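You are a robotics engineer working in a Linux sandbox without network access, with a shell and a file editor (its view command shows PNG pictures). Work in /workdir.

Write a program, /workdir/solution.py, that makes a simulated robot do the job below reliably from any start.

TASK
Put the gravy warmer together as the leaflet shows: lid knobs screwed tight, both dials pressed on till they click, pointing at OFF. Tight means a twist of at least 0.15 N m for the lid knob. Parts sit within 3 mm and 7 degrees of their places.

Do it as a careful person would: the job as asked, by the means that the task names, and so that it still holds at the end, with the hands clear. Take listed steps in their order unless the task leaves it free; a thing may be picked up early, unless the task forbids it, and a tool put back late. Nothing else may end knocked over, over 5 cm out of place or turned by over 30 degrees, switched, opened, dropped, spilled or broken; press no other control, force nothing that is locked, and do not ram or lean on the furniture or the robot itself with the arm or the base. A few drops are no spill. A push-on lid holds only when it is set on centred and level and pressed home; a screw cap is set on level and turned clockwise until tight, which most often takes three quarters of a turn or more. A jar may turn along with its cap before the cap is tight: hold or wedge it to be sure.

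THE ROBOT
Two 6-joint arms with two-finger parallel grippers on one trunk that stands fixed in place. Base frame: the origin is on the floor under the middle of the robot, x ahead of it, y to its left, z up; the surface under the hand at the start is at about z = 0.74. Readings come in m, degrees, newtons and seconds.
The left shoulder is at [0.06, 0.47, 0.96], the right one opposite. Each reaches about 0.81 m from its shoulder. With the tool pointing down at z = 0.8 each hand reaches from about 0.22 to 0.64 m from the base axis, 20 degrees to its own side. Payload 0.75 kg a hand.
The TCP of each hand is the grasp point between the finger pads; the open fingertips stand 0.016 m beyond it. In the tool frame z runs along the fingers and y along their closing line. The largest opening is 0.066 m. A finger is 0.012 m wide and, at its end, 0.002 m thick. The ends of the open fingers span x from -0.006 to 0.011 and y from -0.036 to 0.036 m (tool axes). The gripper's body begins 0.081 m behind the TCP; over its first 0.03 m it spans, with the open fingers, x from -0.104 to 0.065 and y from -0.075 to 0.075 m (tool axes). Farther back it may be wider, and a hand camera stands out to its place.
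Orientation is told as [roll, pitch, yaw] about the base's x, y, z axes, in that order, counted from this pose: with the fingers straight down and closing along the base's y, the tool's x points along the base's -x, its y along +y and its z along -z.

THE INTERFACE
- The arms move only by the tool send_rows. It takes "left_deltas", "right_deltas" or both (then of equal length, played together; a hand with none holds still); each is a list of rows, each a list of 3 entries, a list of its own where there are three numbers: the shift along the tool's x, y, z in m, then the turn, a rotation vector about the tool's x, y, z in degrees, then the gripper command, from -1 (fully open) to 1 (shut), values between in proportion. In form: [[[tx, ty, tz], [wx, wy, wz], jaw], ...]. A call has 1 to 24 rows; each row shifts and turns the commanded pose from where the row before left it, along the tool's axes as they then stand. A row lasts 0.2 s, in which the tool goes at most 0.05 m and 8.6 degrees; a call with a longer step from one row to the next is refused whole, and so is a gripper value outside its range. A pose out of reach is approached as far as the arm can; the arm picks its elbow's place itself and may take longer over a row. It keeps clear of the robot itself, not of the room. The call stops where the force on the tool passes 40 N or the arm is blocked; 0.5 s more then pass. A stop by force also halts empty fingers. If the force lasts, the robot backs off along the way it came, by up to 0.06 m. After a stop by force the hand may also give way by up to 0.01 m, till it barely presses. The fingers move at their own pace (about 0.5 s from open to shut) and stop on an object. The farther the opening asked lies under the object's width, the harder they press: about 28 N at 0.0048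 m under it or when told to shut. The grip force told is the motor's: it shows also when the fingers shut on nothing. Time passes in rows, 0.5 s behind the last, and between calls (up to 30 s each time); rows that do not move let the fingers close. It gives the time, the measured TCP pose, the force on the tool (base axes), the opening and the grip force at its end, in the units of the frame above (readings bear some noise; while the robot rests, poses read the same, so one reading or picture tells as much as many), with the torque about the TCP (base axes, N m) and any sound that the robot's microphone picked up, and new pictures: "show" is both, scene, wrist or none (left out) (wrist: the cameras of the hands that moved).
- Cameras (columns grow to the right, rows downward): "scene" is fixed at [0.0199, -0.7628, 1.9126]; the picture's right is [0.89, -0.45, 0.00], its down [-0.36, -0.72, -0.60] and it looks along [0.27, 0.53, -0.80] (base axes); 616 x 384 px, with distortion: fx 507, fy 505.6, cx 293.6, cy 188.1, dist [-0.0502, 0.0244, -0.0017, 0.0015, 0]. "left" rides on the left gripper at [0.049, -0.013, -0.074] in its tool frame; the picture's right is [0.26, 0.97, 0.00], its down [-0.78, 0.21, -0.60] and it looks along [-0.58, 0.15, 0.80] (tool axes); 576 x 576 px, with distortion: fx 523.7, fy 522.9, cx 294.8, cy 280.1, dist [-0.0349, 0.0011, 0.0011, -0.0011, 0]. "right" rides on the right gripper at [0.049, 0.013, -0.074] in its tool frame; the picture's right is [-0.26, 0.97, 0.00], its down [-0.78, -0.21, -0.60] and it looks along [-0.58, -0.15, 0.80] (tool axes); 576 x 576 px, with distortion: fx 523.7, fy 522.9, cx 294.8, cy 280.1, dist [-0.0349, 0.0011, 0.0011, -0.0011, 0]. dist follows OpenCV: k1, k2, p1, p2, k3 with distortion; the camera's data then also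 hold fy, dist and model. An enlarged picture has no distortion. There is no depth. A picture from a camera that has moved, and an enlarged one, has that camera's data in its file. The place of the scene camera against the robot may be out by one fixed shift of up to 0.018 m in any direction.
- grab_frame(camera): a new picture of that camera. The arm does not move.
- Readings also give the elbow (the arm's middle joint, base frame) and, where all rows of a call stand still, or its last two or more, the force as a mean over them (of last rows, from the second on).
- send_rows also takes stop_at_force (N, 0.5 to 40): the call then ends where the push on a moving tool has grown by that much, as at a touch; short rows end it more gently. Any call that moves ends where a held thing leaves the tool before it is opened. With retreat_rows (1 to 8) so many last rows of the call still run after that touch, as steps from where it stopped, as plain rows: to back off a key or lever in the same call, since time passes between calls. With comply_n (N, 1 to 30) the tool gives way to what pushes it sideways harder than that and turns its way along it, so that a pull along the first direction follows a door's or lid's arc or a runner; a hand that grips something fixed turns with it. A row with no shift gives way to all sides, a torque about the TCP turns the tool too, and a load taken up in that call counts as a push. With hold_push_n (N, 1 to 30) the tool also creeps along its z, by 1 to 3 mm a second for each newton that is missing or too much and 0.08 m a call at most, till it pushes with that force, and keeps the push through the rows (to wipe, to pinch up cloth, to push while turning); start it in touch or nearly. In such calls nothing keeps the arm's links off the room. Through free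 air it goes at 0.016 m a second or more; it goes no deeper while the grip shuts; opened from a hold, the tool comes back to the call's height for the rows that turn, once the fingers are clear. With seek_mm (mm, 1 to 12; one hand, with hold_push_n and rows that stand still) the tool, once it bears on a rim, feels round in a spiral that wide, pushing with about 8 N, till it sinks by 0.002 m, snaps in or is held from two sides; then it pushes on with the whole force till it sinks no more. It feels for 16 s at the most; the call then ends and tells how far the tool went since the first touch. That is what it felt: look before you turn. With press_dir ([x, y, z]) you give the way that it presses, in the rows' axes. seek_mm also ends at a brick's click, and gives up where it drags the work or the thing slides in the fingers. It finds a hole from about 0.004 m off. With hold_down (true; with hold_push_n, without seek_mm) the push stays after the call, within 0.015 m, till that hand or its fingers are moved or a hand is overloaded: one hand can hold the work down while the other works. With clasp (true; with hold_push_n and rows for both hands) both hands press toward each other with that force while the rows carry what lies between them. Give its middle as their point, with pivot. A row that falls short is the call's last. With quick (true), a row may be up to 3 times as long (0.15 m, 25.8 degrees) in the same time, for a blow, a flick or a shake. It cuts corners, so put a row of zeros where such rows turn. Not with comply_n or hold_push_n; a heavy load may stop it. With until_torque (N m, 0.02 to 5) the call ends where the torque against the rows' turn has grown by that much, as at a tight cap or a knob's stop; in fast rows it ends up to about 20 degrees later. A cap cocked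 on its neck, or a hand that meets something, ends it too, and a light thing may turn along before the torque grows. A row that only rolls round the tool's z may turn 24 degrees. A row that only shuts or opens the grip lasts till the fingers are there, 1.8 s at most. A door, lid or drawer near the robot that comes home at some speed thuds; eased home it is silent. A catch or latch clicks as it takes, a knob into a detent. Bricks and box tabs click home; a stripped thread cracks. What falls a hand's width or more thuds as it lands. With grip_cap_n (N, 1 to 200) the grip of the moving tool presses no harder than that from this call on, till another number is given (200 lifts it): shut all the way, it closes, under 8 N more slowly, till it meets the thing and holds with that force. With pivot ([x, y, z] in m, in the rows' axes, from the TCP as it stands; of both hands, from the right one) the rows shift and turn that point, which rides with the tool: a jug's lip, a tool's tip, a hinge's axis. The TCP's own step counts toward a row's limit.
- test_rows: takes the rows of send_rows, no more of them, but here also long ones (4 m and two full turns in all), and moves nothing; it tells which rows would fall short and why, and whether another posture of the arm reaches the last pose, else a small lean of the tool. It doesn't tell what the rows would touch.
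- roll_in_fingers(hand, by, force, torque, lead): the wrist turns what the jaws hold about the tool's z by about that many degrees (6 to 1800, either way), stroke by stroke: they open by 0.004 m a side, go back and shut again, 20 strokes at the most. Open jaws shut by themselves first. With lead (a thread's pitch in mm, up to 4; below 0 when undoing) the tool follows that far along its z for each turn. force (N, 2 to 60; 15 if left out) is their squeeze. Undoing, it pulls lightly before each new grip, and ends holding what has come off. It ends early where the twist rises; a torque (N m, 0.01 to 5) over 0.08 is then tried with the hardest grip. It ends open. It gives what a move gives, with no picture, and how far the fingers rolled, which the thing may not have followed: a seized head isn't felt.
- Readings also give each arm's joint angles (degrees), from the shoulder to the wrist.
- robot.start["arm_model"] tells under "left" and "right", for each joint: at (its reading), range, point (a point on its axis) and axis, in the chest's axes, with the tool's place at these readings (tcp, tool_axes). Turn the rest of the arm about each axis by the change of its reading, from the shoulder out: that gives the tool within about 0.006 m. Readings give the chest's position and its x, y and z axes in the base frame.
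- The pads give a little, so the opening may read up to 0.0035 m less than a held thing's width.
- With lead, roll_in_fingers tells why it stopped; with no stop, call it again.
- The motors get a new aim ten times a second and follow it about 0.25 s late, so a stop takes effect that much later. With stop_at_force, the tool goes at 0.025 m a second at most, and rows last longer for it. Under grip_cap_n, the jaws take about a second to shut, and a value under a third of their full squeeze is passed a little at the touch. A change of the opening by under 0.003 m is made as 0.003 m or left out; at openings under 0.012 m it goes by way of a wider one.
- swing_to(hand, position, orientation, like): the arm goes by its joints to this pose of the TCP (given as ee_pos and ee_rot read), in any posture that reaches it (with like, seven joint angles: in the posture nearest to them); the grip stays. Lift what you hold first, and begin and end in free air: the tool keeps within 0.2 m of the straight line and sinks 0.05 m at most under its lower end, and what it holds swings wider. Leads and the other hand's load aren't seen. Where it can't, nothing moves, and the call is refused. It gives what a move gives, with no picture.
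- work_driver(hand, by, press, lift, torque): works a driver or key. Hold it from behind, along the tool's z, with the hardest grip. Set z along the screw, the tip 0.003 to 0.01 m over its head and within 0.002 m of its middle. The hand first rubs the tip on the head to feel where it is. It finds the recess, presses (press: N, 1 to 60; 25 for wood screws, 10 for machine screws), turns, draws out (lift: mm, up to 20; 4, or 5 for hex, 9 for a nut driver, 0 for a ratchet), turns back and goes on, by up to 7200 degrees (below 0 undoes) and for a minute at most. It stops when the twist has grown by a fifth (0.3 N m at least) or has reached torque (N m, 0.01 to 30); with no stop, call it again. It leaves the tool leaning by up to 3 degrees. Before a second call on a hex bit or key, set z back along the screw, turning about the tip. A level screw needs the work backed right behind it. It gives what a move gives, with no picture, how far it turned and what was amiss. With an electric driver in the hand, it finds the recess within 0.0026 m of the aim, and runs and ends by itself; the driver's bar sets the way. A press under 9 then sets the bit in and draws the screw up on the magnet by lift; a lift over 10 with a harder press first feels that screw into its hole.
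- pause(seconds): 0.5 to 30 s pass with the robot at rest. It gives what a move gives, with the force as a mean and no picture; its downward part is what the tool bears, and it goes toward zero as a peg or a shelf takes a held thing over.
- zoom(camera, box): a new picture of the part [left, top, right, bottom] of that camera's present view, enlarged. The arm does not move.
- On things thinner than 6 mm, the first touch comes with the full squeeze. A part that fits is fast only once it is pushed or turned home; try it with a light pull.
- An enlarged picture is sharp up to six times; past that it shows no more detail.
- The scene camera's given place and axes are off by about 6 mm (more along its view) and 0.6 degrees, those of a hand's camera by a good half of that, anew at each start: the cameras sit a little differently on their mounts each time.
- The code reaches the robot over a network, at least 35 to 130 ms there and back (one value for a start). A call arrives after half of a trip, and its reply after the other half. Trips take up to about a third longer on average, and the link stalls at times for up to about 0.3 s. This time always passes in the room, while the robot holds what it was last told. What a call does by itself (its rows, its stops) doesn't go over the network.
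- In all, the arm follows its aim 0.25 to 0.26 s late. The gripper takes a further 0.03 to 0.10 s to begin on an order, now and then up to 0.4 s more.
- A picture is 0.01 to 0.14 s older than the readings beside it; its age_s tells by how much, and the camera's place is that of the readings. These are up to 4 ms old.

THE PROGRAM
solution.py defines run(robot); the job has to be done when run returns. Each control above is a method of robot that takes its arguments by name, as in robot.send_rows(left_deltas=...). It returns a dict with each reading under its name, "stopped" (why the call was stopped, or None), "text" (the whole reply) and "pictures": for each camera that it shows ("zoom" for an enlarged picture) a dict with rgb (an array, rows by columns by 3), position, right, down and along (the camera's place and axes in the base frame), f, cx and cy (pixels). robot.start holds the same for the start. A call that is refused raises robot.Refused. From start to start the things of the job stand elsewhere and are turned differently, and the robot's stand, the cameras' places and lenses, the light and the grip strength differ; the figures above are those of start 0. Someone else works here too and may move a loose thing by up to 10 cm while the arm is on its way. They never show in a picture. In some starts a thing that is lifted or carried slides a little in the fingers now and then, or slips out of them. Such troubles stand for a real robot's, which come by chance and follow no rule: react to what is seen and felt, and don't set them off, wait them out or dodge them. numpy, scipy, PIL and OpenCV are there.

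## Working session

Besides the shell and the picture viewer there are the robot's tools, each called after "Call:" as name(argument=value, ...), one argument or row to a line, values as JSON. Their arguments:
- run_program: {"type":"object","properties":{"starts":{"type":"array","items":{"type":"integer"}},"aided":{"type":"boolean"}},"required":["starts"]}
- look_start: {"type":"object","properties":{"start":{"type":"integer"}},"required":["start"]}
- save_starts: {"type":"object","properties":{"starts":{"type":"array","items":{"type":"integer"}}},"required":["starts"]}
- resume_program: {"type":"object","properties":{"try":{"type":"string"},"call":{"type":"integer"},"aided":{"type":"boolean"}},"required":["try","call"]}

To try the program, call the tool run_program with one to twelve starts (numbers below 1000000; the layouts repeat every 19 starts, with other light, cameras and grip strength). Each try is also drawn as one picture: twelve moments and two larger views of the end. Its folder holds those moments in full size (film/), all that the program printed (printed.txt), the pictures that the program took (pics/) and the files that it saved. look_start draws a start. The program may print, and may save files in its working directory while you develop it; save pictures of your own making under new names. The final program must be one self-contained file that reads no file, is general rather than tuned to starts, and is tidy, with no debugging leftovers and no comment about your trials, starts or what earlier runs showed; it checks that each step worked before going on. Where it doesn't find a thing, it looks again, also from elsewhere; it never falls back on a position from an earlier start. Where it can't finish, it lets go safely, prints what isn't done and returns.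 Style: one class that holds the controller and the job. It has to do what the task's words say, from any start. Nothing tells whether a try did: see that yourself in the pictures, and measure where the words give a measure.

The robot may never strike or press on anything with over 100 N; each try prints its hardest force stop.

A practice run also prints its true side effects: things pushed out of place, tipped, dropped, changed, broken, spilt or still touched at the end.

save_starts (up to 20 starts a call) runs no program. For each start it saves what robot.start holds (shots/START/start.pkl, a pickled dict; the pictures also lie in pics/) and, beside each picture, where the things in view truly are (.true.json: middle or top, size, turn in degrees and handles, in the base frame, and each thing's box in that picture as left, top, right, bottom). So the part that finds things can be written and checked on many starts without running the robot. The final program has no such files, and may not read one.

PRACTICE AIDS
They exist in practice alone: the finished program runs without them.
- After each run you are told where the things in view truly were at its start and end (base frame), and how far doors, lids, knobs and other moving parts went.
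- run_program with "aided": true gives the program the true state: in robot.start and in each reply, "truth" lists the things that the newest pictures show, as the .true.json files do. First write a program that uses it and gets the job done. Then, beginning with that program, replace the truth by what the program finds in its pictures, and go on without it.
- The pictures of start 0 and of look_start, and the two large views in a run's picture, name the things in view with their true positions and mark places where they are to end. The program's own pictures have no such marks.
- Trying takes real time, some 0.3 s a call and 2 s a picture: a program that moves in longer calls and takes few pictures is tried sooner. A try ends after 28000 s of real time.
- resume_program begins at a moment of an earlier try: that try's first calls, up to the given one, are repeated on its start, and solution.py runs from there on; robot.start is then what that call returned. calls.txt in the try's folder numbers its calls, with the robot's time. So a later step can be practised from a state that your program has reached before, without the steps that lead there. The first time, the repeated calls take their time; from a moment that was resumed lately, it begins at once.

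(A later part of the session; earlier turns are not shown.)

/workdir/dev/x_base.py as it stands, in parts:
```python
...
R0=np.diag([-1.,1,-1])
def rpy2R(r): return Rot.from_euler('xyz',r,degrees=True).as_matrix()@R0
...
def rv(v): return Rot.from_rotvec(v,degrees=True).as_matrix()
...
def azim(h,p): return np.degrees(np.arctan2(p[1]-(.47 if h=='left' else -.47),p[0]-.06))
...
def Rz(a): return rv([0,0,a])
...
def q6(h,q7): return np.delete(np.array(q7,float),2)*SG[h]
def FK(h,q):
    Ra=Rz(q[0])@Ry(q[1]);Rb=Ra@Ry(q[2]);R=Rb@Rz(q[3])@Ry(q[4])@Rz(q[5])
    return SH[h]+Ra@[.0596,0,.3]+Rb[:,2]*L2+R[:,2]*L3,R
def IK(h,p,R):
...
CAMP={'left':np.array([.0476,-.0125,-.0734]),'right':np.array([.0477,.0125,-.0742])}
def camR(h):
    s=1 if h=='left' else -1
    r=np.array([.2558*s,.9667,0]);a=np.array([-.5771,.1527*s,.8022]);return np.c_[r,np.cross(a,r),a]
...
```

View /workdir/v/a.png

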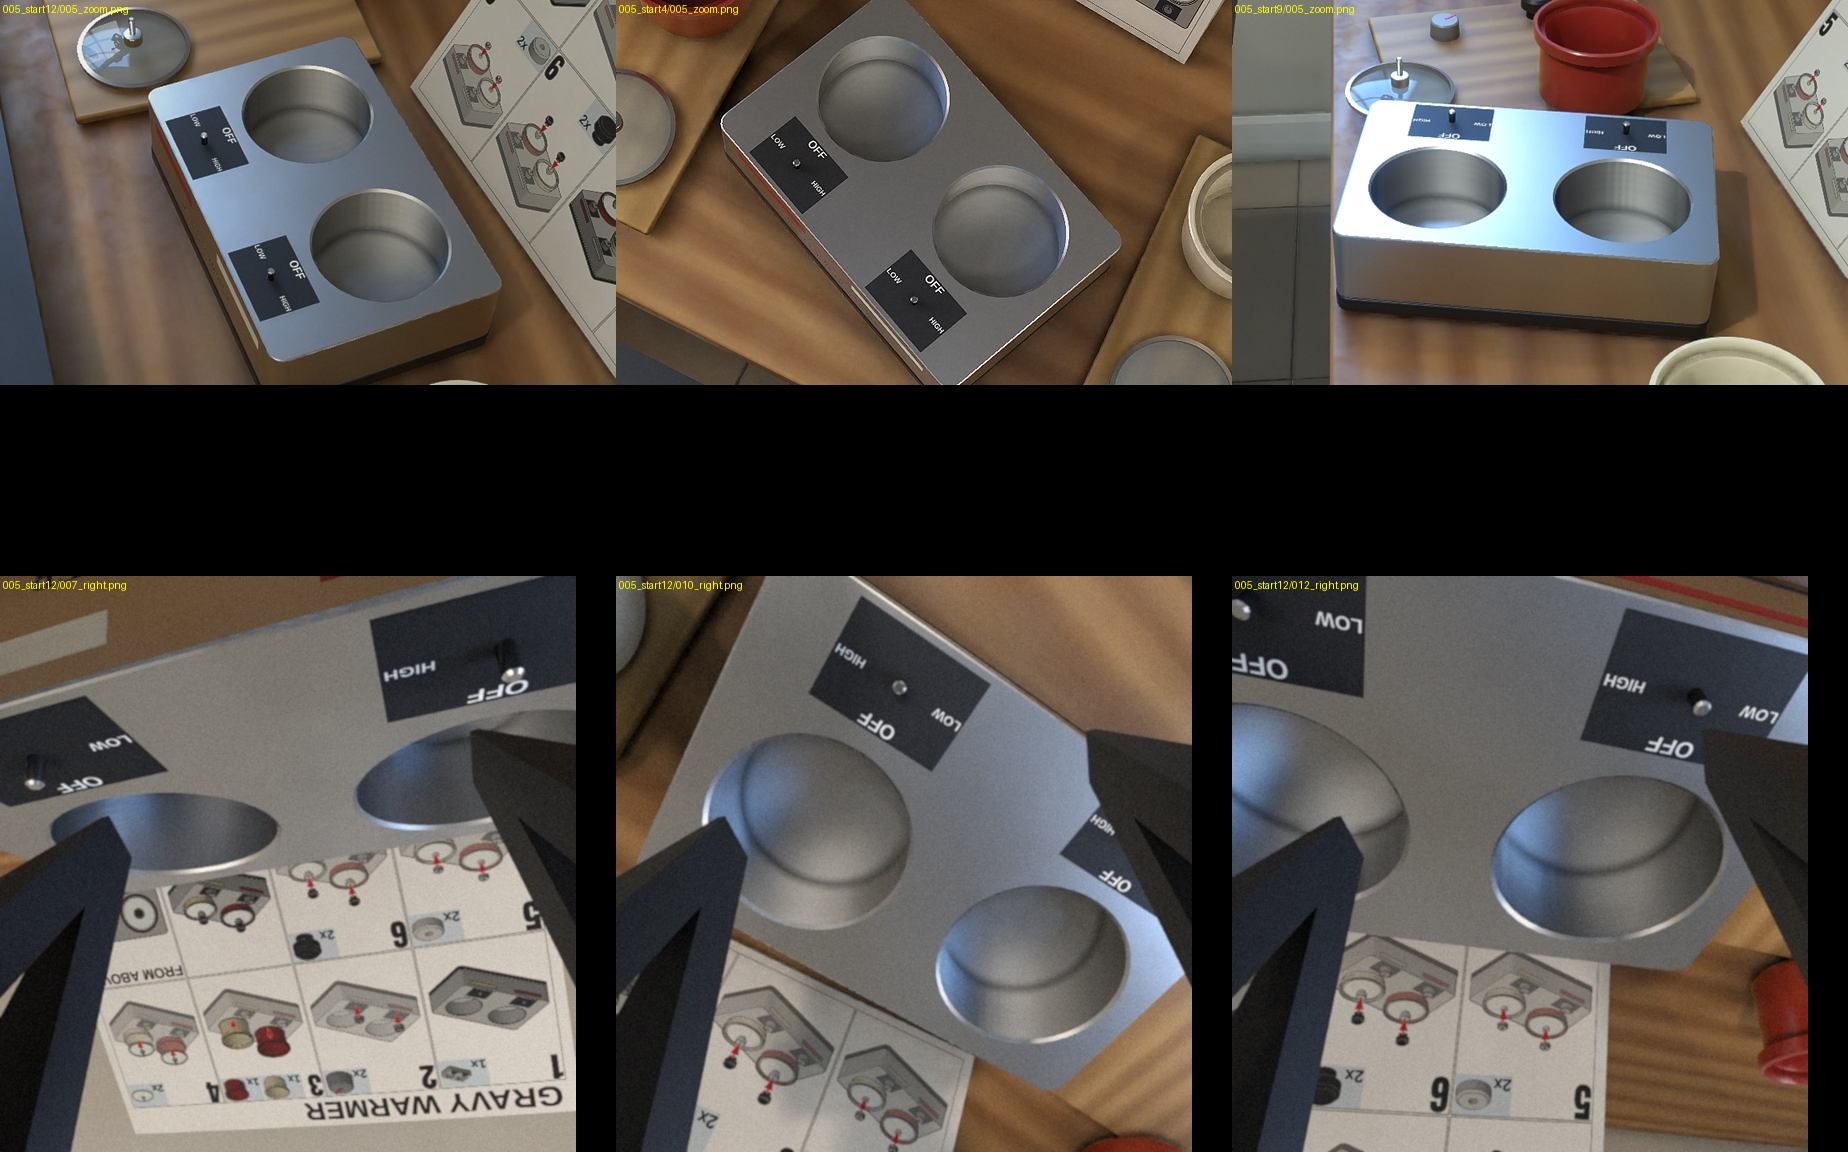

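```bash
cd /workdir; python3 -c "import matplotlib; print(matplotlib.__version__)"; python3 -c "import torch" ; python3 -c "import numba"; which gcc g++; cat > dev/a1.py <<'E'
import pickle,numpy as np,sys,cv2,json
sys.path.insert(0,'dev')
from x_base import *
np.set_printoptions(precision=2,suppress=True,linewidth=170)
L=pickle.load(open('runs/005_start4/log.pkl','rb'))
S=[d for d in L if d['tag'] in 'sp']
h='right'
p0=S[0]['cmd'][h][0];A=Rz(azim(h,p0))
for i,d in enumerate(S):
    if i%2 and i<120: continue
    pc,Rc=d['cmd'][h];pm=np.array(d[h+'_ee_pos']);Rm=rpy2R(d[h+'_ee_rot'])
    print(i,np.round(A.T@(pc-p0)*1000).astype(int),np.round(A.T@(pm-p0)*1000,1),(IK(h,pm,Rm)-IK(h,pc,Rc)),np.round(A.T@d[h+'_wrist_force']).astype(int))
c=json.load(open('runs/005_start4/pics/005_zoom.json'));im=cv2.imread('runs/005_start4/pics/005_zoom.png')
g=np.mgrid[-.12:.12:.0004,-.17:.17:.0004]
P=np.stack([g[1],-g[0],0*g[0]],-1)@Rz(-113).T+[.409,.07,.82]-c['position']
z=P@c['along'];u=c['cx']+c['f']*(P@c['right'])/z;v=c['cy']+c['f']*(P@c['down'])/z
cv2.imwrite('v/a.png',cv2.remap(im,u.astype('f4'),v.astype('f4'),cv2.INTER_CUBIC))
E
python3 dev/a1.py
```

```text
0 [0 0 0] [-0.3  0.   0. ] [ 0.   -0.05  0.08  0.   -0.03  0.  ] [-3  0 -2]Traceback (most recent call last):
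  File "<string>", line 1, in <module>
    import matplotlib; print(matplotlib.__version__)
    ^^^^^^^^^^^^^^^^^
ModuleNotFoundError: No module named 'matplotlib'
Traceback (most recent call last):
  File "<string>", line 1, in <module>
    import torch
ModuleNotFoundError: No module named 'torch'
Traceback (most recent call last):
  File "<string>", line 1, in <module>
    import numba
ModuleNotFoundError: No module named 'numba'
which: no gcc in (/usr/local/sbin:/usr/local/bin:/usr/sbin:/usr/bin:/sbin:/bin)
which: no g++ in (/usr/local/sbin:/usr/local/bin:/usr/sbin:/usr/bin:/sbin:/bin)
Traceback (most recent call last):
  File "/workdir/dev/a1.py", line 11, in <module>
    pc,Rc=d['cmd'][h];pm=np.array(d[h+'_ee_pos']);Rm=rpy2R(d[h+'_ee_rot'])
                                  ~^^^^^^^^^^^^^
KeyError: 'right_ee_pos'
```

View /workdir/v/a.png

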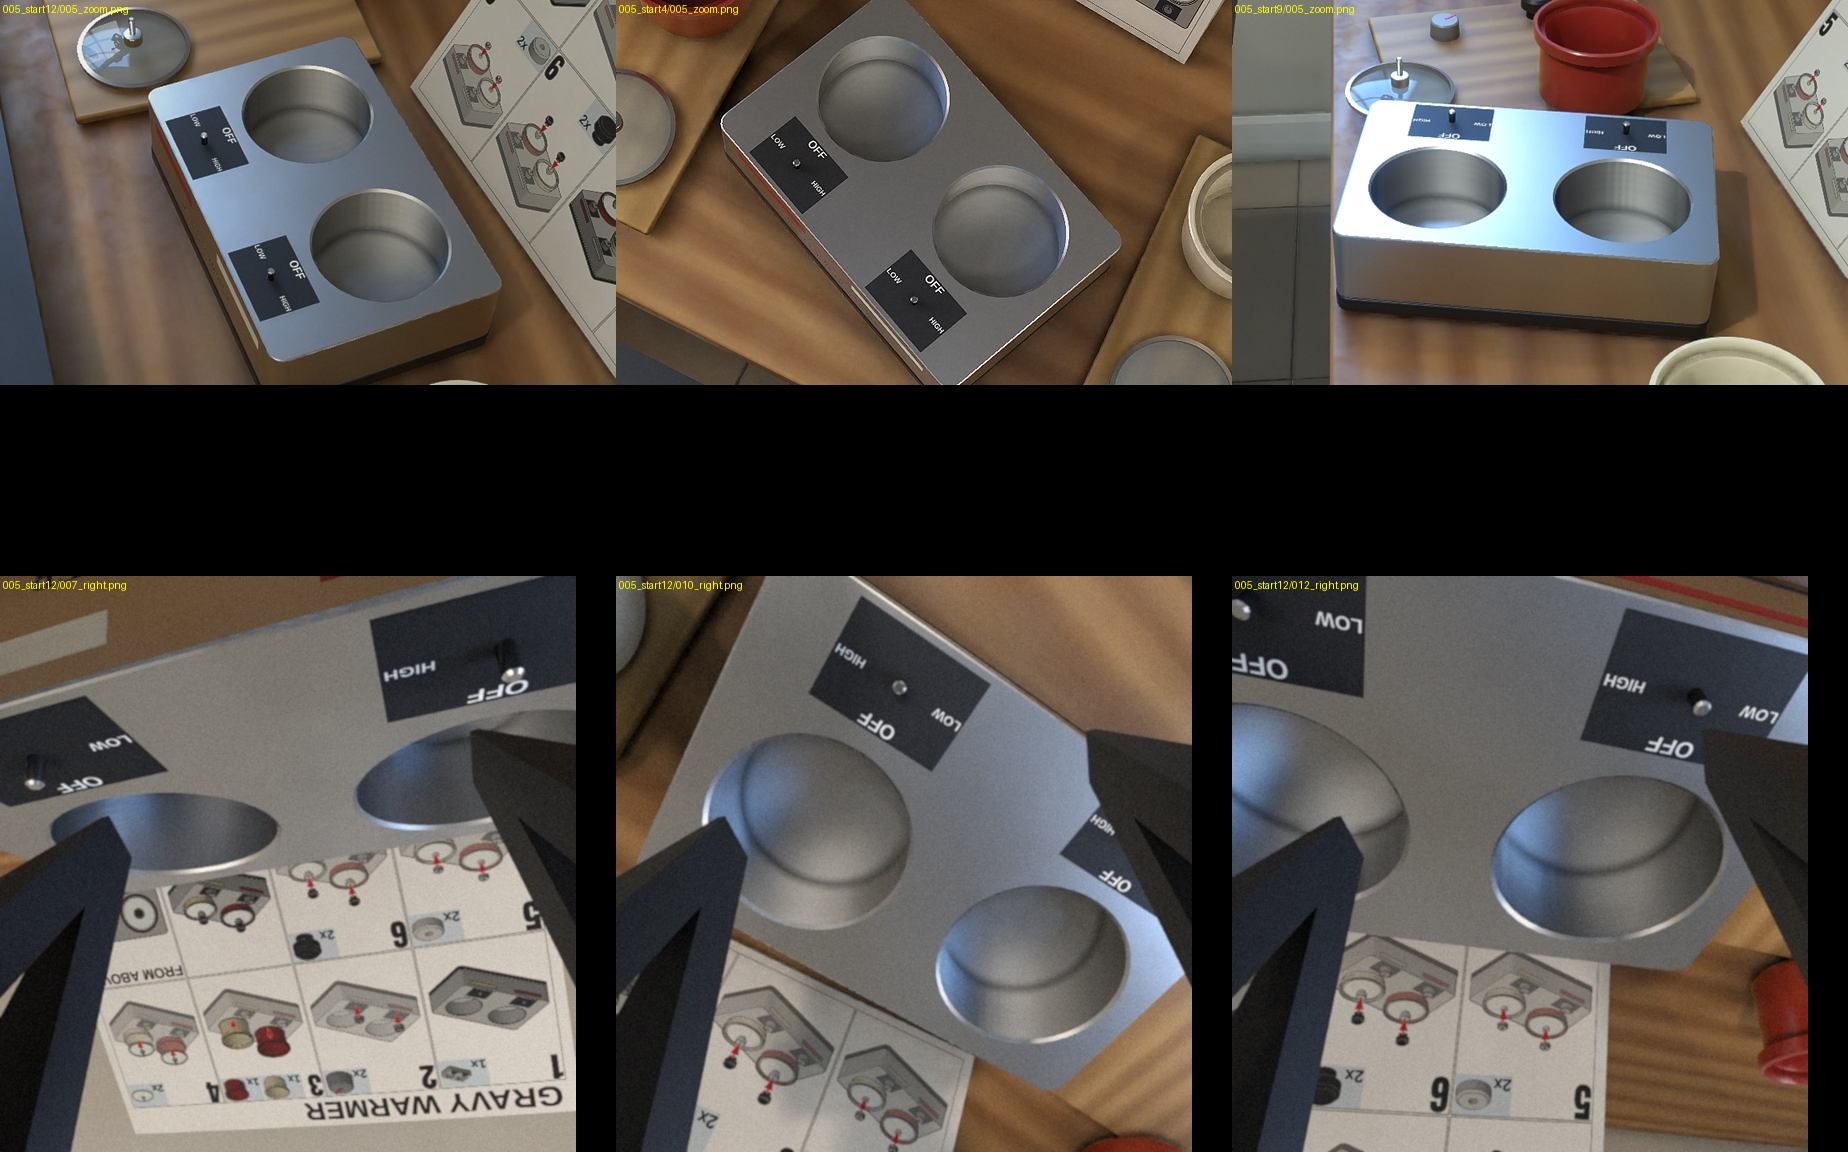

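```bash
cd /workdir; sed -i "s/d\['tag'\] in 'sp'/d['tag'] in ('s','p')/" dev/a1.py; rm v/a.png; python3 dev/a1.py
```

```text
0 [0 0 0] [-5.3 -2.1  4.4] [-0.16 -1.21  1.06 -0.29  0.35  0.19] [-13   0   1]
2 [ 0  0 -2] [-2.2 -1.4  2.8] [-0.15 -0.85  0.52  0.04  0.13 -0.25] [-10  -1   2]
4 [ 0  0 -4] [-1.5 -1.4  2.5] [-0.15 -0.95  0.4   0.04  0.15 -0.25] [-6  1  2]
6 [ 0  0 -6] [-0.8 -1.2  0.6] [-0.13 -0.88  0.29  0.03  0.08 -0.22] [-6  1  3]
8 [ 0  0 -8] [ 0.1 -1.1  0.6] [-0.11 -1.    0.19  0.01  0.01 -0.19] [-1  0  4]
10 [  0   0 -10] [ 0.9 -0.8 -1.6] [-0.1  -0.85 -0.01  0.09  0.07 -0.33] [-1 -1  4]
12 [  0   0 -12] [ 1.5 -0.4 -3.3] [-0.05 -0.77 -0.21  0.05  0.19 -0.26] [1 1 4]
14 [  0   0 -14] [ 1.5 -0.5 -5.2] [-0.07 -0.78 -0.22  0.06  0.2  -0.28] [0 0 4]
16 [  0   0 -16] [ 1.6 -0.7 -7.7] [-0.09 -0.69 -0.31  0.08  0.3  -0.31] [0 0 4]
18 [  0   0 -18] [ 1.2 -0.8 -9.1] [-0.1  -0.89 -0.02  0.1   0.01 -0.34] [3 0 4]
20 [  0   0 -20] [  1.1  -0.8 -11.3] [-0.09 -0.9   0.04  0.09 -0.04 -0.33] [0 0 4]
22 [  0   0 -18] [  1.   -0.7 -11.3] [-0.08 -0.7   0.08  0.08 -0.18 -0.31] [-1  0  2]
24 [  0   0 -16] [  0.6  -0.8 -11.5] [-0.1  -0.54  0.23  0.09 -0.4  -0.33] [-2 -1  2]
26 [  0   0 -14] [ -0.8  -0.6 -12.3] [-0.08 -0.4   0.43  0.07 -0.34 -0.3 ] [-7  0  0]
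28 [  0   0 -12] [ -1.8  -0.7 -13.1] [-0.09 -0.14  0.4   0.07 -0.06 -0.31] [-12  -1  -2]
30 [  0   0 -10] [ -2.4  -0.7 -13.2] [-0.08  0.01  0.51  0.07 -0.12 -0.3 ] [-10   0  -2]
32 [ 0  0 -8] [ -3.4  -0.7 -13.6] [-0.09  0.16  0.66  0.07 -0.12 -0.31] [-9 -1 -3]
34 [ 0  0 -6] [ -3.5  -0.3 -12.9] [ 0.    0.29  0.68 -0.18 -0.17 -0.02] [-9  0 -3]
36 [ 0  0 -4] [ -3.2  -0.4 -12.3] [-0.01  0.49  0.59 -0.18 -0.18 -0.04] [-6  0 -4]
38 [ 0  0 -2] [ -3.5  -0.2 -12.6] [ 0.02  0.69  0.66 -0.2  -0.25  0.01] [-7  0 -4]
40 [0 0 0] [ -4.   -0.  -11.7] [ 0.04  0.78  0.66 -0.21 -0.14  0.04] [-6  0 -5]
42 [2 0 0] [-1.3 -0.1 -8. ] [ 0.03  0.46  0.53 -0.2   0.01  0.02] [-7  0 -4]
44 [4 0 0] [ 0.9  0.  -5.1] [ 0.05  0.1   0.69 -0.22 -0.18  0.05] [-11  -1  -3]
46 [6 0 0] [ 3.3  0.1 -1.3] [ 0.06 -0.25  0.6  -0.22 -0.04  0.05] [-12   0  -3]
48 [8 0 0] [ 5.9 -0.2  2.5] [ 0.01 -0.61  0.57 -0.18 -0.06 -0.01] [-13  -1  -2]
50 [10  0  0] [7.2 0.1 4.5] [ 0.06 -0.98  0.85 -0.22 -0.18  0.05] [-15   0   0]
52 [12  0  0] [ 9.6 -0.1  4.6] [ 0.03 -0.92  0.74 -0.19 -0.12  0.01] [-14  -1  -1]
54 [14  0  0] [12.1  0.1  4.7] [ 0.06 -0.84  0.58 -0.21 -0.04  0.05] [-15   0  -2]
56 [16  0  0] [13.7 -0.   4.5] [ 0.04 -0.84  0.6  -0.2   0.04  0.02] [-15   1  -1]
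58 [18  0  0] [15.4 -0.   4. ] [ 0.04 -0.9   0.85 -0.2  -0.25  0.02] [-16   0   0]
60 [20  0  0] [18.1 -0.   4.3] [ 0.04 -0.79  0.6  -0.19 -0.11  0.01] [-15  -1  -1]
62 [18  0  0] [18.2 -0.1  4.3] [ 0.03 -0.41 -0.06 -0.18  0.17 -0.  ] [-2  0  2]
64 [16  0  0] [18.3  0.1  4. ] [ 0.05  0.   -0.72 -0.2   0.42  0.03] [6 0 3]
66 [14  0  0] [15.4  0.1 -0.2] [ 0.05  0.31 -0.53 -0.21  0.32  0.04] [9 0 3]
68 [12  0  0] [12.8  0.  -4.1] [ 0.05  0.71 -0.59 -0.21  0.48  0.03] [11  0  1]
70 [10  0  0] [10.3  0.1 -8. ] [ 0.05  1.09 -0.58 -0.21  0.49  0.04] [13  1 -1]
72 [8 0 0] [  7.5   0.1 -11.8] [ 0.05  1.43 -0.51 -0.22  0.48  0.05] [14  1 -1]
74 [6 0 0] [  5.2   0.1 -15. ] [ 0.05  1.75 -0.5  -0.22  0.45  0.05] [17  1 -2]
76 [4 0 0] [  3.2   0.1 -15.1] [ 0.06  1.73 -0.39 -0.23  0.26  0.07] [16  0 -2]
78 [2 0 0] [  1.5   0.  -15.3] [ 0.05  1.79 -0.45 -0.22  0.25  0.04] [16  2 -2]
80 [0 0 0] [ -0.6  -0.  -15.1] [ 0.04  1.78 -0.45 -0.21  0.27  0.03] [16  0 -2]
82 [0 2 0] [ -1.2   0.6 -14.5] [-0.13  1.61 -0.28 -0.07  0.27 -0.23] [16  0 -2]
84 [0 4 0] [ -1.5   3.1 -14.9] [-0.07  1.59 -0.17 -0.1   0.18 -0.15] [17 -1 -3]
86 [0 6 0] [ -1.4   4.8 -14.2] [-0.11  1.5  -0.13 -0.06  0.13 -0.21] [14  0 -3]
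88 [0 8 0] [ -1.4   6.9 -14.3] [-0.1   1.52 -0.14 -0.06  0.12 -0.2 ] [15  0 -3]
90 [ 0 10  0] [ -1.7   8.7 -14.2] [-0.12  1.45 -0.04 -0.04  0.09 -0.23] [14  0 -2]
92 [ 0 12  0] [ -1.5  10.8 -14.4] [-0.11  1.51 -0.11 -0.03  0.09 -0.23] [11  0 -4]
94 [ 0 14  0] [ -1.5  12.5 -14.4] [-0.15  1.51 -0.1   0.01  0.09 -0.29] [11  0 -3]
96 [ 0 16  0] [ -1.6  15.1 -14.3] [-0.03  1.48 -0.07 -0.25  0.1   0.02] [11  0 -4]
98 [ 0 18  0] [ -1.6  17.6 -14.3] [ 0.01  1.49 -0.08 -0.19  0.1  -0.07] [ 5  0 -4]
100 [ 0 20  0] [ -1.7  19.6 -14.1] [ 0.    1.44 -0.05 -0.17  0.11 -0.09] [ 9  0 -3]
102 [ 0 18  0] [ -1.7  19.6 -14.1] [ 0.25  1.46 -0.08 -0.38  0.13  0.29] [10  1 -4]
104 [ 0 16  0] [ -1.7  18.  -14.2] [ 0.29  1.48 -0.1  -0.43  0.13  0.37] [10  1 -3]
106 [ 0 14  0] [ -1.7  15.4 -14.1] [ 0.21  1.47 -0.09 -0.28  0.13  0.26] [10  1 -4]
108 [ 0 12  0] [ -1.5  14.  -14.3] [ 0.28  1.52 -0.14 -0.35  0.13  0.37] [15  1 -2]
110 [ 0 10  0] [ -1.6  12.2 -14.2] [ 0.31  1.5  -0.12 -0.38  0.13  0.42] [10  0 -4]
112 [0 8 0] [ -1.5   9.9 -14.2] [ 0.27  1.5  -0.12 -0.36  0.13  0.36] [11  2 -3]
114 [0 6 0] [ -1.4   8.2 -14.1] [ 0.31  1.5  -0.15 -0.4   0.16  0.43] [10  1 -4]
116 [0 4 0] [ -1.1   5.7 -14.3] [ 0.24  1.58 -0.24 -0.36  0.16  0.34] [15  1 -2]
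118 [0 2 0] [ -1.2   3.9 -14.1] [ 0.26  1.54 -0.22 -0.3   0.18  0.21] [13  0 -3]
120 [0 0 0] [ -1.5   1.7 -14.1] [ 0.23  1.49 -0.13 -0.29  0.14  0.18] [10  1 -3]
121 [0 0 0] [ -1.5   1.7 -14. ] [ 0.23  1.48 -0.13 -0.29  0.15  0.18] [11  1 -4]
122 [0 0 0] [ -1.5   1.7 -14. ] [ 0.23  1.48 -0.13 -0.29  0.15  0.18] [10  0 -5]
123 [0 0 0] [ -1.5   1.7 -14. ] [ 0.23  1.48 -0.13 -0.29  0.15  0.18] [10  1 -3]
```

View /workdir/v/a.png

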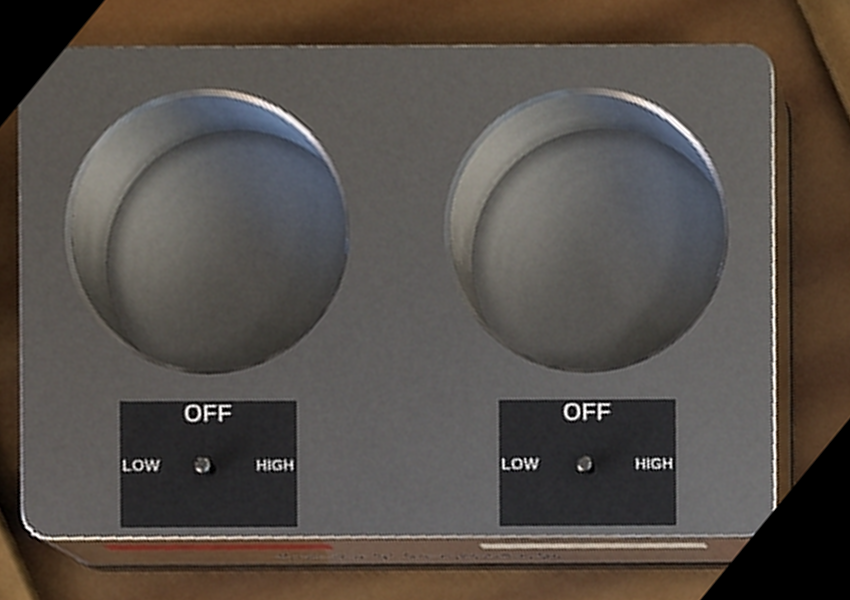

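```bash
cd /workdir
cat > dev/v_base.py <<'E'
import numpy as np, cv2, json, pickle, glob
from scipy import ndimage
from x_base import *
class Cam:
    def __init__(s,c,rgb):
        s.K=np.array([[c['f'],0,c['cx']],[0,c.get('fy',c['f']),c['cy']],[0,0,1.]])
        s.R=np.c_[c['right'],c['down'],c['along']];u,_,v=np.linalg.svd(s.R);s.R=u@v
        s.p=np.array(c['position'],float)
        if 'dist' in c:
            m=cv2.initUndistortRectifyMap(s.K,np.array(c['dist']),None,s.K,rgb.shape[1::-1],cv2.CV_32F)
            rgb=cv2.remap(rgb,*m,cv2.INTER_CUBIC,borderMode=cv2.BORDER_REPLICATE)
        s.rgb=rgb
    def proj(s,P):
        d=(P-s.p)@s.R;return d[...,:2]/d[...,2:]*[s.K[0,0],s.K[1,1]]+s.K[:2,2]
def load(f):
    return Cam(json.load(open(f[:-4]+'.json')),cv2.imread(f)[...,::-1].copy())
def samp(im,uv): return cv2.remap(im,uv[...,0].astype('f4'),uv[...,1].astype('f4'),cv2.INTER_LINEAR)
def seg(a,b,n):
    a,b=np.array(a,float),np.array(b,float);t=(np.arange(n)[:,None]+.5)/n
    return np.c_[a+t*(b-a),np.tile((b-a)/np.linalg.norm(b-a),(n,1))]
def circ(c,r,n):
    a=np.arange(n)*2*np.pi/n
    return np.c_[np.array(c)+r*np.c_[np.cos(a),np.sin(a),0*a],-np.sin(a),np.cos(a),0*a]
def rect(cx,cy,w,h,z,n):
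    c=[(cx-w/2,cy-h/2,z),(cx+w/2,cy-h/2,z),(cx+w/2,cy+h/2,z),(cx-w/2,cy+h/2,z)]
    return np.vstack([seg(c[i],c[(i+1)%4],n) for i in range(4)])
def dots(im,uv,col,k=1):
    for u in uv: cv2.circle(im,(int(round(u[0]*16)),int(round(u[1]*16))),int(10*k),col,-1,cv2.LINE_AA,4)
E
cat > dev/a2.py <<'E'
import sys; sys.path.insert(0,'dev')
from v_base import *
np.set_printoptions(precision=2,suppress=True,linewidth=170)
M=np.vstack([rect(s*.075,-.069,.07,.05,0,30) for s in(-1,1)]+[circ([s*.075,.023,0],.0565,80) for s in(-1,1)])
pol=np.r_[np.ones(240),np.zeros(160)]
masks={}
for h in('left','right'):
    ims=np.array([load(f).rgb.max(2) for f in glob.glob(f'runs/005*/pics/*{h}.png')])
    masks[h]=cv2.erode((np.percentile(ims,60,axis=0)>85).astype('u1'),np.ones((13,13)))
def fit(c,h,Rw,W):
    g=cv2.GaussianBlur(np.log(c.rgb.astype('f4').mean(2)+10),(0,0),1)
    G=np.dstack([cv2.Sobel(g,-1,1,0),cv2.Sobel(g,-1,0,1)])/8*masks[h][...,None]
    gl=cv2.GaussianBlur(c.rgb.astype('f4').mean(2),(0,0),1)
    GL=np.dstack([cv2.Sobel(gl,-1,1,0),cv2.Sobel(gl,-1,0,1)])/8*masks[h][...,None]
    P=M[:,:3]@Rw.T+W;T=M[:,3:]@Rw.T
    def un():
        u=c.proj(P);t=c.proj(P+T*1e-4)-u;t/=np.linalg.norm(t,axis=1)[:,None];return u,np.c_[-t[:,1],t[:,0]]
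    mag=np.linalg.norm(G,axis=2,keepdims=True);Gb=cv2.GaussianBlur(G*mag/(mag**2+.03**2),(0,0),5)
    best=(-1e9,)
    R00=c.R
    for rx in np.arange(-7,7.1,.7):
      for ry in np.arange(-7,7.1,.7):
        for rz in(-3,0,3):
            c.R=R00@rv([rx,ry,rz]);u,n=un();s=(samp(Gb,u[None,:240])[0]*n[:240]).sum()
            if s>best[0]:best=(s,c.R)
    c.R=best[1]
    for rad in(22,16,12,8,5,3,2,2,2):
        u,n=un();k=np.arange(-rad,rad+.01,.1 if rad<4 else .5)
        v=(samp(GL,u[:,None]+k[None,:,None]*n[:,None])*n[:,None]).sum(2)
        v=np.where(pol[:,None]>0,v,abs(v))
        if rad<4: v=ndimage.gaussian_filter1d(v,5,axis=1)
        j=v.argmax(1);e=k[j];w=(v.max(1)>2)*np.where(pol>0,1,.03)*(abs(e)<rad)*(u.min(1)>4)*(u.max(1)<571)
        J=[];R1,p1=c.R,c.p
        for i in range(6):
            d=np.eye(6)[i]*1e-3;c.R=rv(d[:3])@R1;c.p=p1+d[3:]*1e-3;J.append(((c.proj(P)-u)*n).sum(1)*1e3)
        J=np.array(J).T;x=np.zeros(6)
        for it in range(8):
            ww=w/(1+((e-J@x)/(rad*.15*(3 if it<2 else 1)))**2);H=J.T@(J*ww[:,None])+np.eye(6)*1e-3*rad**2
            x=np.linalg.solve(H,J.T@(ww*e))
        c.R=rv(x[:3])@R1;c.p=p1+x[3:]*1e-3
    u,n=un()
    good=(w>.5)&(abs(e-J@x)<.7)
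    return u,good,np.sqrt(np.mean((e-J@x)[good]**2)),H
out=[]
for s in (4,12,9):
    L=pickle.load(open(f'runs/005_start{s}/log.pkl','rb'))
    t=L[0]['truth'][0];W=np.array(t['centre'][:2]+[.82]);Rw=Rz(t['yaw'])
    for h in('right','left'):
        F=sorted(glob.glob(f'runs/005_start{s}/pics/*{h}.png'))[1:]
        I=[i for i,d in enumerate(L) if i and h in d['pictures']]
        for f,i in zip(F,I):
            c=load(f);R0_,p0=c.R,c.p
            u,good,rms,H=fit(c,h,Rw,W)
            vis=(samp(masks[h].astype('f4'),u[None,:240])[0]>.9).sum()
            out.append(dict(s=s,h=h,R0=R0_,p0=p0,R=c.R,p=c.p,H=H,n=good.sum(),vis=vis,rms=rms,rd=L[i-1],f=f))
            if s==4: print(h,good.sum(),vis,'%.2f'%rms,Rot.from_matrix(R0_.T@c.R).as_rotvec(degrees=True),(c.p-p0)*1000)
pickle.dump(out,open('dev/poses.pkl','wb'))
E
time python3 dev/a2.py
```

```text
right 85 116 0.20 [1.87 6.1  0.06] [  4.13 -10.5    3.9 ]
right 75 79 0.22 [-3.01  5.66 -0.77] [  4.98  -9.61 -19.37]
right 227 240 0.20 [-0.47  1.49 -3.29] [1.09 0.15 3.04]
right 232 240 0.18 [-0.08  2.51 -3.8 ] [ 0.98 -2.27  1.17]
right 235 235 0.21 [ 0.49  1.92 -3.35] [2.92 0.77 0.86]
right 168 169 0.24 [ 0.28  2.43 -3.63] [ 1.65 -0.95 -0.05]
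right 182 183 0.20 [ 0.73  2.28 -3.36] [ 1.24  0.33 -1.51]
right 168 172 0.17 [-0.26  2.46 -3.74] [-0.94 -0.7   0.41]
right 129 134 0.18 [ 1.06  2.71 -3.27] [ 2.05 -2.48  0.07]
right 182 192 0.20 [-0.51  1.49 -3.46] [-0.36  1.17  1.15]
right 240 240 0.19 [ 0.08  1.37 -3.28] [0.4  2.16 2.2 ]
right 99 110 0.16 [-1.27  3.05 -3.17] [-4.54 -0.74  0.8 ]
right 203 202 0.20 [ 0.12  1.75 -3.57] [1.21 1.55 1.33]
right 111 240 0.25 [1.   7.38 0.96] [ 19.01 -16.67  -2.06]
right 171 178 0.21 [-0.11  1.64 -3.48] [0.5  1.29 1.28]
right 237 240 0.25 [ 1.03  2.55 -3.51] [ 5.03 -3.09  0.98]
right 84 85 0.12 [-1.42  2.92 -2.44] [-6.05  0.61  0.9 ]
right 71 71 0.09 [-1.46  2.02 -3.94] [-9.98  3.06  3.4 ]
right 158 240 0.29 [-0.34  5.29 -0.9 ] [10.27 -4.69 -2.85]
right 139 240 0.29 [-1.86  2.73 -2.12] [-7.18  1.57 -1.6 ]
right 227 240 0.21 [-0.73  1.59 -3.11] [-0.28  0.16  1.9 ]
right 119 159 0.27 [ 0.77  5.8  -0.22] [ 3.88 -8.29  3.14]
left 62 140 0.27 [6.95 2.64 0.05] [ 26.61 -17.06  14.44]
left 172 192 0.23 [-1.22 -1.1   0.82] [-0.5   1.11 -1.85]
left 120 134 0.14 [ 0.37 -1.41  0.08] [-4.11 -0.71 -1.95]
left 72 79 0.17 [ 0.71 -2.26  0.03] [ 0.28  2.52 -2.14]
left 147 161 0.14 [ 0.31 -0.28  0.15] [-3.2  -0.39 -2.42]
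left 81 204 0.33 [7.22 4.27 1.19] [ 27.03 -27.58  18.67]
left 133 140 0.22 [-1.26 -0.37  0.61] [-0.44  1.56 -1.82]
left 211 240 0.22 [-1.5  -0.94  0.89] [-4.36  1.3  -1.25]
left 233 240 0.25 [-1.37 -0.58  0.71] [-1.24  1.47 -1.88]
left 79 120 0.26 [ 5.16 -0.47  0.84] [10.    0.24  4.74]
left 60 62 0.13 [-1.29 -1.7  -0.03] [ 0.02  1.93 -5.36]
left 153 158 0.26 [-1.39  0.17  1.62] [ 0.77  0.21 -1.16]
left 93 93 0.10 [-0.82 -1.9   0.59] [ 0.55  1.56 -3.07]
left 229 240 0.24 [-1.46 -0.33  1.85] [-0.08  2.24 -0.41]
left 151 173 0.25 [-1.47 -3.03  0.87] [ 1.81  8.48 -5.95]
left 36 38 0.17 [-1.06  1.42  1.4 ] [-6.48 -1.34  0.16]
left 101 177 0.33 [ 2.12 -1.01 -1.1 ] [ 3.16 -1.94  1.43]
left 216 240 0.19 [-0.86 -1.62  0.15] [-1.82  1.23 -3.36]
left 133 138 0.16 [ 0.9  -2.07  0.4 ] [-2.43  1.41 -1.84]
left 115 183 0.31 [-0.55 -3.11  1.26] [-12.88   5.19  -5.5 ]
left 140 161 0.19 [ 1.19 -0.1   1.13] [-2.24  1.42 -3.79]
left 133 147 0.16 [ 0.16 -0.98 -0.02] [-3.96 -1.15 -2.2 ]
real	0m37.970s
user	0m39.026s
sys	0m0.601s
```

```bash
cd /workdir; cat > dev/a3.py <<'E'
import sys; sys.path.insert(0,'dev')
from v_base import *
np.set_printoptions(precision=2,suppress=True,linewidth=190)
O=pickle.load(open('dev/poses.pkl','rb'))
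for s in (4,12):
  for h in('right','left'):
    D=[o for o in O if o['s']==s and o['h']==h and o['n']>.85*o['vis'] and o['n']>140]
    D.sort(key=lambda o:q6(h,o['rd'][h+'_joint angles'])[5])
    print(s,h)
    for o in D:
        Rt0=o['R0']@camR(h).T;pt0=o['p0']-Rt0@CAMP[h]
        Rt=o['R']@camR(h).T;pt=o['p']-Rt@CAMP[h]
        q0=IK(h,pt0,Rt0);q=IK(h,pt,Rt)
        print(np.round(q0).astype(int),'g',Rt0.T@[0,0,-1],'rot(tool)',Rot.from_matrix(Rt0.T@Rt).as_rotvec(degrees=True),'dp(tool)',np.round(Rt0.T@(pt-pt0)*1000,1),'e',np.round((q0-IK(h,*o['rd']['cmd'][h]))[3:],1))
E
python3 dev/a3.py
```

```text
4 right
[ 30   6 104  28  63 -76] g [ 0.44 -0.03  0.9 ] rot(tool) [-0.22  1.01 -4.34] dp(tool) [ 3.1 -0.8 -1.7] e [ 0.1 -0.1  0.4]
[ 43  40  63  32  68 -71] g [ 0.53 -0.07  0.84] rot(tool) [-0.01  0.75 -4.06] dp(tool) [1.  2.  1.8] e [-0.  -0.3 -0.2]
[ 47  28  63  12  83 -62] g [0.23 0.   0.97] rot(tool) [ 0.32  0.59 -3.83] dp(tool) [-0.  -0.2 -0.4] e [ 0.2 -0.1  0.1]
[ 44  23  85  22  54 -56] g [0.46 0.03 0.89] rot(tool) [ 0.14  0.32 -4.36] dp(tool) [ 0.5  1.8 -0.1] e [ 0.2  0.4 -0.2]
[ 61  47  36  -5 101 -49] g [-0.1   0.    0.99] rot(tool) [ 0.81  0.3  -3.45] dp(tool) [-2.   0.7 -2.3] e [-0.2  0.5  0. ]
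[ 53  37  59   3  81 -47] g [ 0.07 -0.    1.  ] rot(tool) [ 0.67  0.3  -3.91] dp(tool) [-1.8  0.9 -1.1] e [0.1 0.8 0.1]
[ 53  41  47   3  87 -36] g [0.09 0.01 1.  ] rot(tool) [ 0.77  0.09 -3.77] dp(tool) [-2.   1.7 -1.2] e [-0.2 -0.6  0.5]
[ 52   3 109  17  46 -34] g [ 0.45 -0.03  0.89] rot(tool) [ 0.27 -0.02 -4.55] dp(tool) [ 0.4  2.1 -2. ] e [ 0.2  0.8 -0.5]
[ 57  34  75  14  51 -26] g [ 0.39 -0.06  0.92] rot(tool) [ 0.31 -0.18 -4.47] dp(tool) [-0.4  4.1 -0.9] e [ 0.2 -0.1 -0.3]
[ 55  44  45   0  92 -17] g [-0.02 -0.    1.  ] rot(tool) [ 0.97 -0.27 -3.67] dp(tool) [-2.1  2.5 -1.6] e [ 0.3  0.5 -0.4]
[ 57  21  63   0  97 -12] g [-0.02  0.    1.  ] rot(tool) [ 0.87 -0.25 -3.53] dp(tool) [-1.5  0.9 -3.4] e [-0.3  0.8  0.5]
[ 60  30  48   0 100  -3] g [0.04 0.01 1.  ] rot(tool) [ 0.75 -0.56 -3.44] dp(tool) [-1.5  2.3 -2.5] e [-0.3  0.5  0. ]
4 left
[-51  -7 127  13  35 -23] g [ 0.45 -0.01  0.89] rot(tool) [0.21 0.27 0.28] dp(tool) [ 3.5 -2.7  1.3] e [ 0.6  0.4 -0.6]
[-55  36  32  11 120  40] g [-0.23 -0.04  0.97] rot(tool) [ 1.47 -1.91  2.51] dp(tool) [ 4.  -2.5  6.4] e [0.2 0.6 0.5]
[-45  23  89   5  73  48] g [-0.12  0.01  0.99] rot(tool) [ 0.95 -1.14  1.08] dp(tool) [-1.  -4.   2.7] e [-0.  -0.5 -0. ]
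[-19  -8 109 -14  75  70] g [0.25 0.02 0.97] rot(tool) [-0.17 -1.51  1.27] dp(tool) [-0.3 -5.1 -0.4] e [-0.6 -0.3  0.6]
[-27  13 103 -20  61  78] g [0.31 0.02 0.95] rot(tool) [-0.31 -1.33  0.92] dp(tool) [-0.  -1.7  0.2] e [-0.3  0.   0.3]
[-33  21  79 -10  77  79] g [ 0.17 -0.    0.99] rot(tool) [ 0.07 -1.28  1.31] dp(tool) [-0.7 -2.1  0.6] e [-0.2 -0.4  0. ]
[-16  25  78 -29  83 111] g [ 0.49 -0.05  0.87] rot(tool) [-1.18 -1.2   1.68] dp(tool) [-0.1 -1.2 -1.9] e [-0.1 -0.6  0.3]
[-28  22 101 -44  62 116] g [ 0.61 -0.07  0.79] rot(tool) [-1.42 -1.06  1.2 ] dp(tool) [-0.4  1.3 -0.6] e [-0.2 -0.1  0.1]
12 right
[ 17   0 112  28  62 -80] g [ 0.45 -0.02  0.89] rot(tool) [ 1.17 -1.98 -0.66] dp(tool) [2.1 1.1 3.5] e [ 0.  -0.3 -0.4]
[ 38  12  88  12  75 -66] g [0.23 0.   0.97] rot(tool) [ 0.22 -2.1  -1.04] dp(tool) [0.  2.8 7. ] e [-0.1 -0.1  0.1]
[ 51  28  73  -5  84 -48] g [-0.12 -0.02  0.99] rot(tool) [-0.73 -2.   -1.41] dp(tool) [-0.1  4.7  9.8] e [-0.4  0.3  0.1]
[ 44  26  78   3  73 -47] g [0.07 0.   1.  ] rot(tool) [-0.6  -1.94 -0.96] dp(tool) [1.4 3.4 8.9] e [-0.2  0.2  0.6]
[ 53  27  54   0 101 -40] g [-0.03 -0.02  1.  ] rot(tool) [-0.83 -1.96 -2.04] dp(tool) [0.5 4.7 9.5] e [-0.5  0.5  0.4]
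[ 43 -14 127  19  45 -38] g [ 0.45 -0.02  0.89] rot(tool) [ 0.16 -1.44 -0.14] dp(tool) [1.4 4.  7. ] e [-0.5  0.2  0.2]
[ 52  16 104  17  41 -31] g [ 0.39 -0.05  0.92] rot(tool) [ 0.05 -1.39 -0.09] dp(tool) [2.  1.4 7.8] e [-0.3  0.4 -0.1]
[ 47  12  77   0  93 -12] g [-0.02 -0.    1.  ] rot(tool) [-1.43 -1.05 -1.58] dp(tool) [2.4 7.1 8.5] e [-0.2  0.3 -0.1]
[ 53  40  42  -2 111   1] g [-0.23  0.04  0.97] rot(tool) [-1.32 -0.48 -2.12] dp(tool) [1.9 5.8 9.5] e [-0.8  0.   0.1]
[ 54  45  36   3 113  11] g [-0.25 -0.01  0.97] rot(tool) [-1.59 -0.27 -2.18] dp(tool) [2.2 5.4 9.8] e [-0.6  0.6 -0.1]
[66 37 48 -2 93 33] g [0.04 0.01 1.  ] rot(tool) [-1.81 -0.07 -1.84] dp(tool) [ 5.6  3.4 10.4] e [-0.6  0.3 -0.2]
12 left
[-77  46  38  17  89 -59] g [ 0.31 -0.03  0.95] rot(tool) [0.72 0.56 0.8 ] dp(tool) [ 8.3  2.6 -1.6] e [-0.   0.3  0.2]
[-59  29  50   0  99 -10] g [0.04 0.   1.  ] rot(tool) [ 0.69 -0.56  1.  ] dp(tool) [ 7.2 -3.9 -3. ] e [ 0.  -0.5 -0.1]
[-49  39  59  -5  77  43] g [0.11 0.02 0.99] rot(tool) [ 1.28 -1.62  0.31] dp(tool) [ 3.3 -0.9 -3.8] e [-0.1  0.2 -0.5]
[-44  15 100 -30  46  54] g [0.51 0.08 0.86] rot(tool) [ 0.4  -1.45 -0.53] dp(tool) [ 2.7  0.9 -6.1] e [ 0.1 -0.2 -0.3]
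[-43  16 115 -41  28  64] g [0.54 0.03 0.84] rot(tool) [-0.03 -1.3  -0.86] dp(tool) [ 3.5  2.4 -5.1] e [-0.3  0.8  0.2]
[-33   1  99 -14  75  66] g [0.25 0.02 0.97] rot(tool) [ 0.56 -1.9   0.21] dp(tool) [ 3.  -0.2 -7.2] e [-0.5 -0.5  0.3]
[-40  29  91 -40  49  71] g [0.55 0.12 0.83] rot(tool) [ 0.15 -1.78 -0.43] dp(tool) [ 2.2  1.6 -6.1] e [-0.3  0.2  0.3]
[-39  21  89 -19  65  74] g [0.31 0.03 0.95] rot(tool) [ 0.28 -2.06 -0.05] dp(tool) [ 3.1  0.3 -5.2] e [ 0.   0.2 -0.3]
[-38  22  94 -27  55  74] g [0.42 0.03 0.91] rot(tool) [ 0.11 -1.9  -0.28] dp(tool) [ 3.   1.1 -5.5] e [-0.2 -0.3 -0.2]
[-41  34  57 -10  86  76] g [0.17 0.   0.99] rot(tool) [ 0.49 -2.29  0.66] dp(tool) [ 3.3  0.2 -4.5] e [-0.2 -0.  -0.3]
[-21  -2 118 -35  59  85] g [0.52 0.04 0.85] rot(tool) [-0.19 -2.02 -0.16] dp(tool) [ 2.5  2.2 -7.8] e [-0.6  0.1  0.2]
[-42  38  57 -12  82  90] g [ 0.21 -0.04  0.98] rot(tool) [-0.09 -2.44  0.51] dp(tool) [ 3.1 -0.2 -4.3] e [-0.2 -0.1 -0.3]
[-37  39  71 -41  68 100] g [ 0.61 -0.07  0.79] rot(tool) [-0.56 -2.34  0.03] dp(tool) [ 2.7  1.3 -6.4] e [-0.1 -0.2 -0.3]
[-25  41  50 -30  92 101] g [ 0.5  -0.05  0.87] rot(tool) [-0.32 -2.53  0.83] dp(tool) [ 4.3  1.7 -6.7] e [-0.7 -0.1 -0.2]
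```

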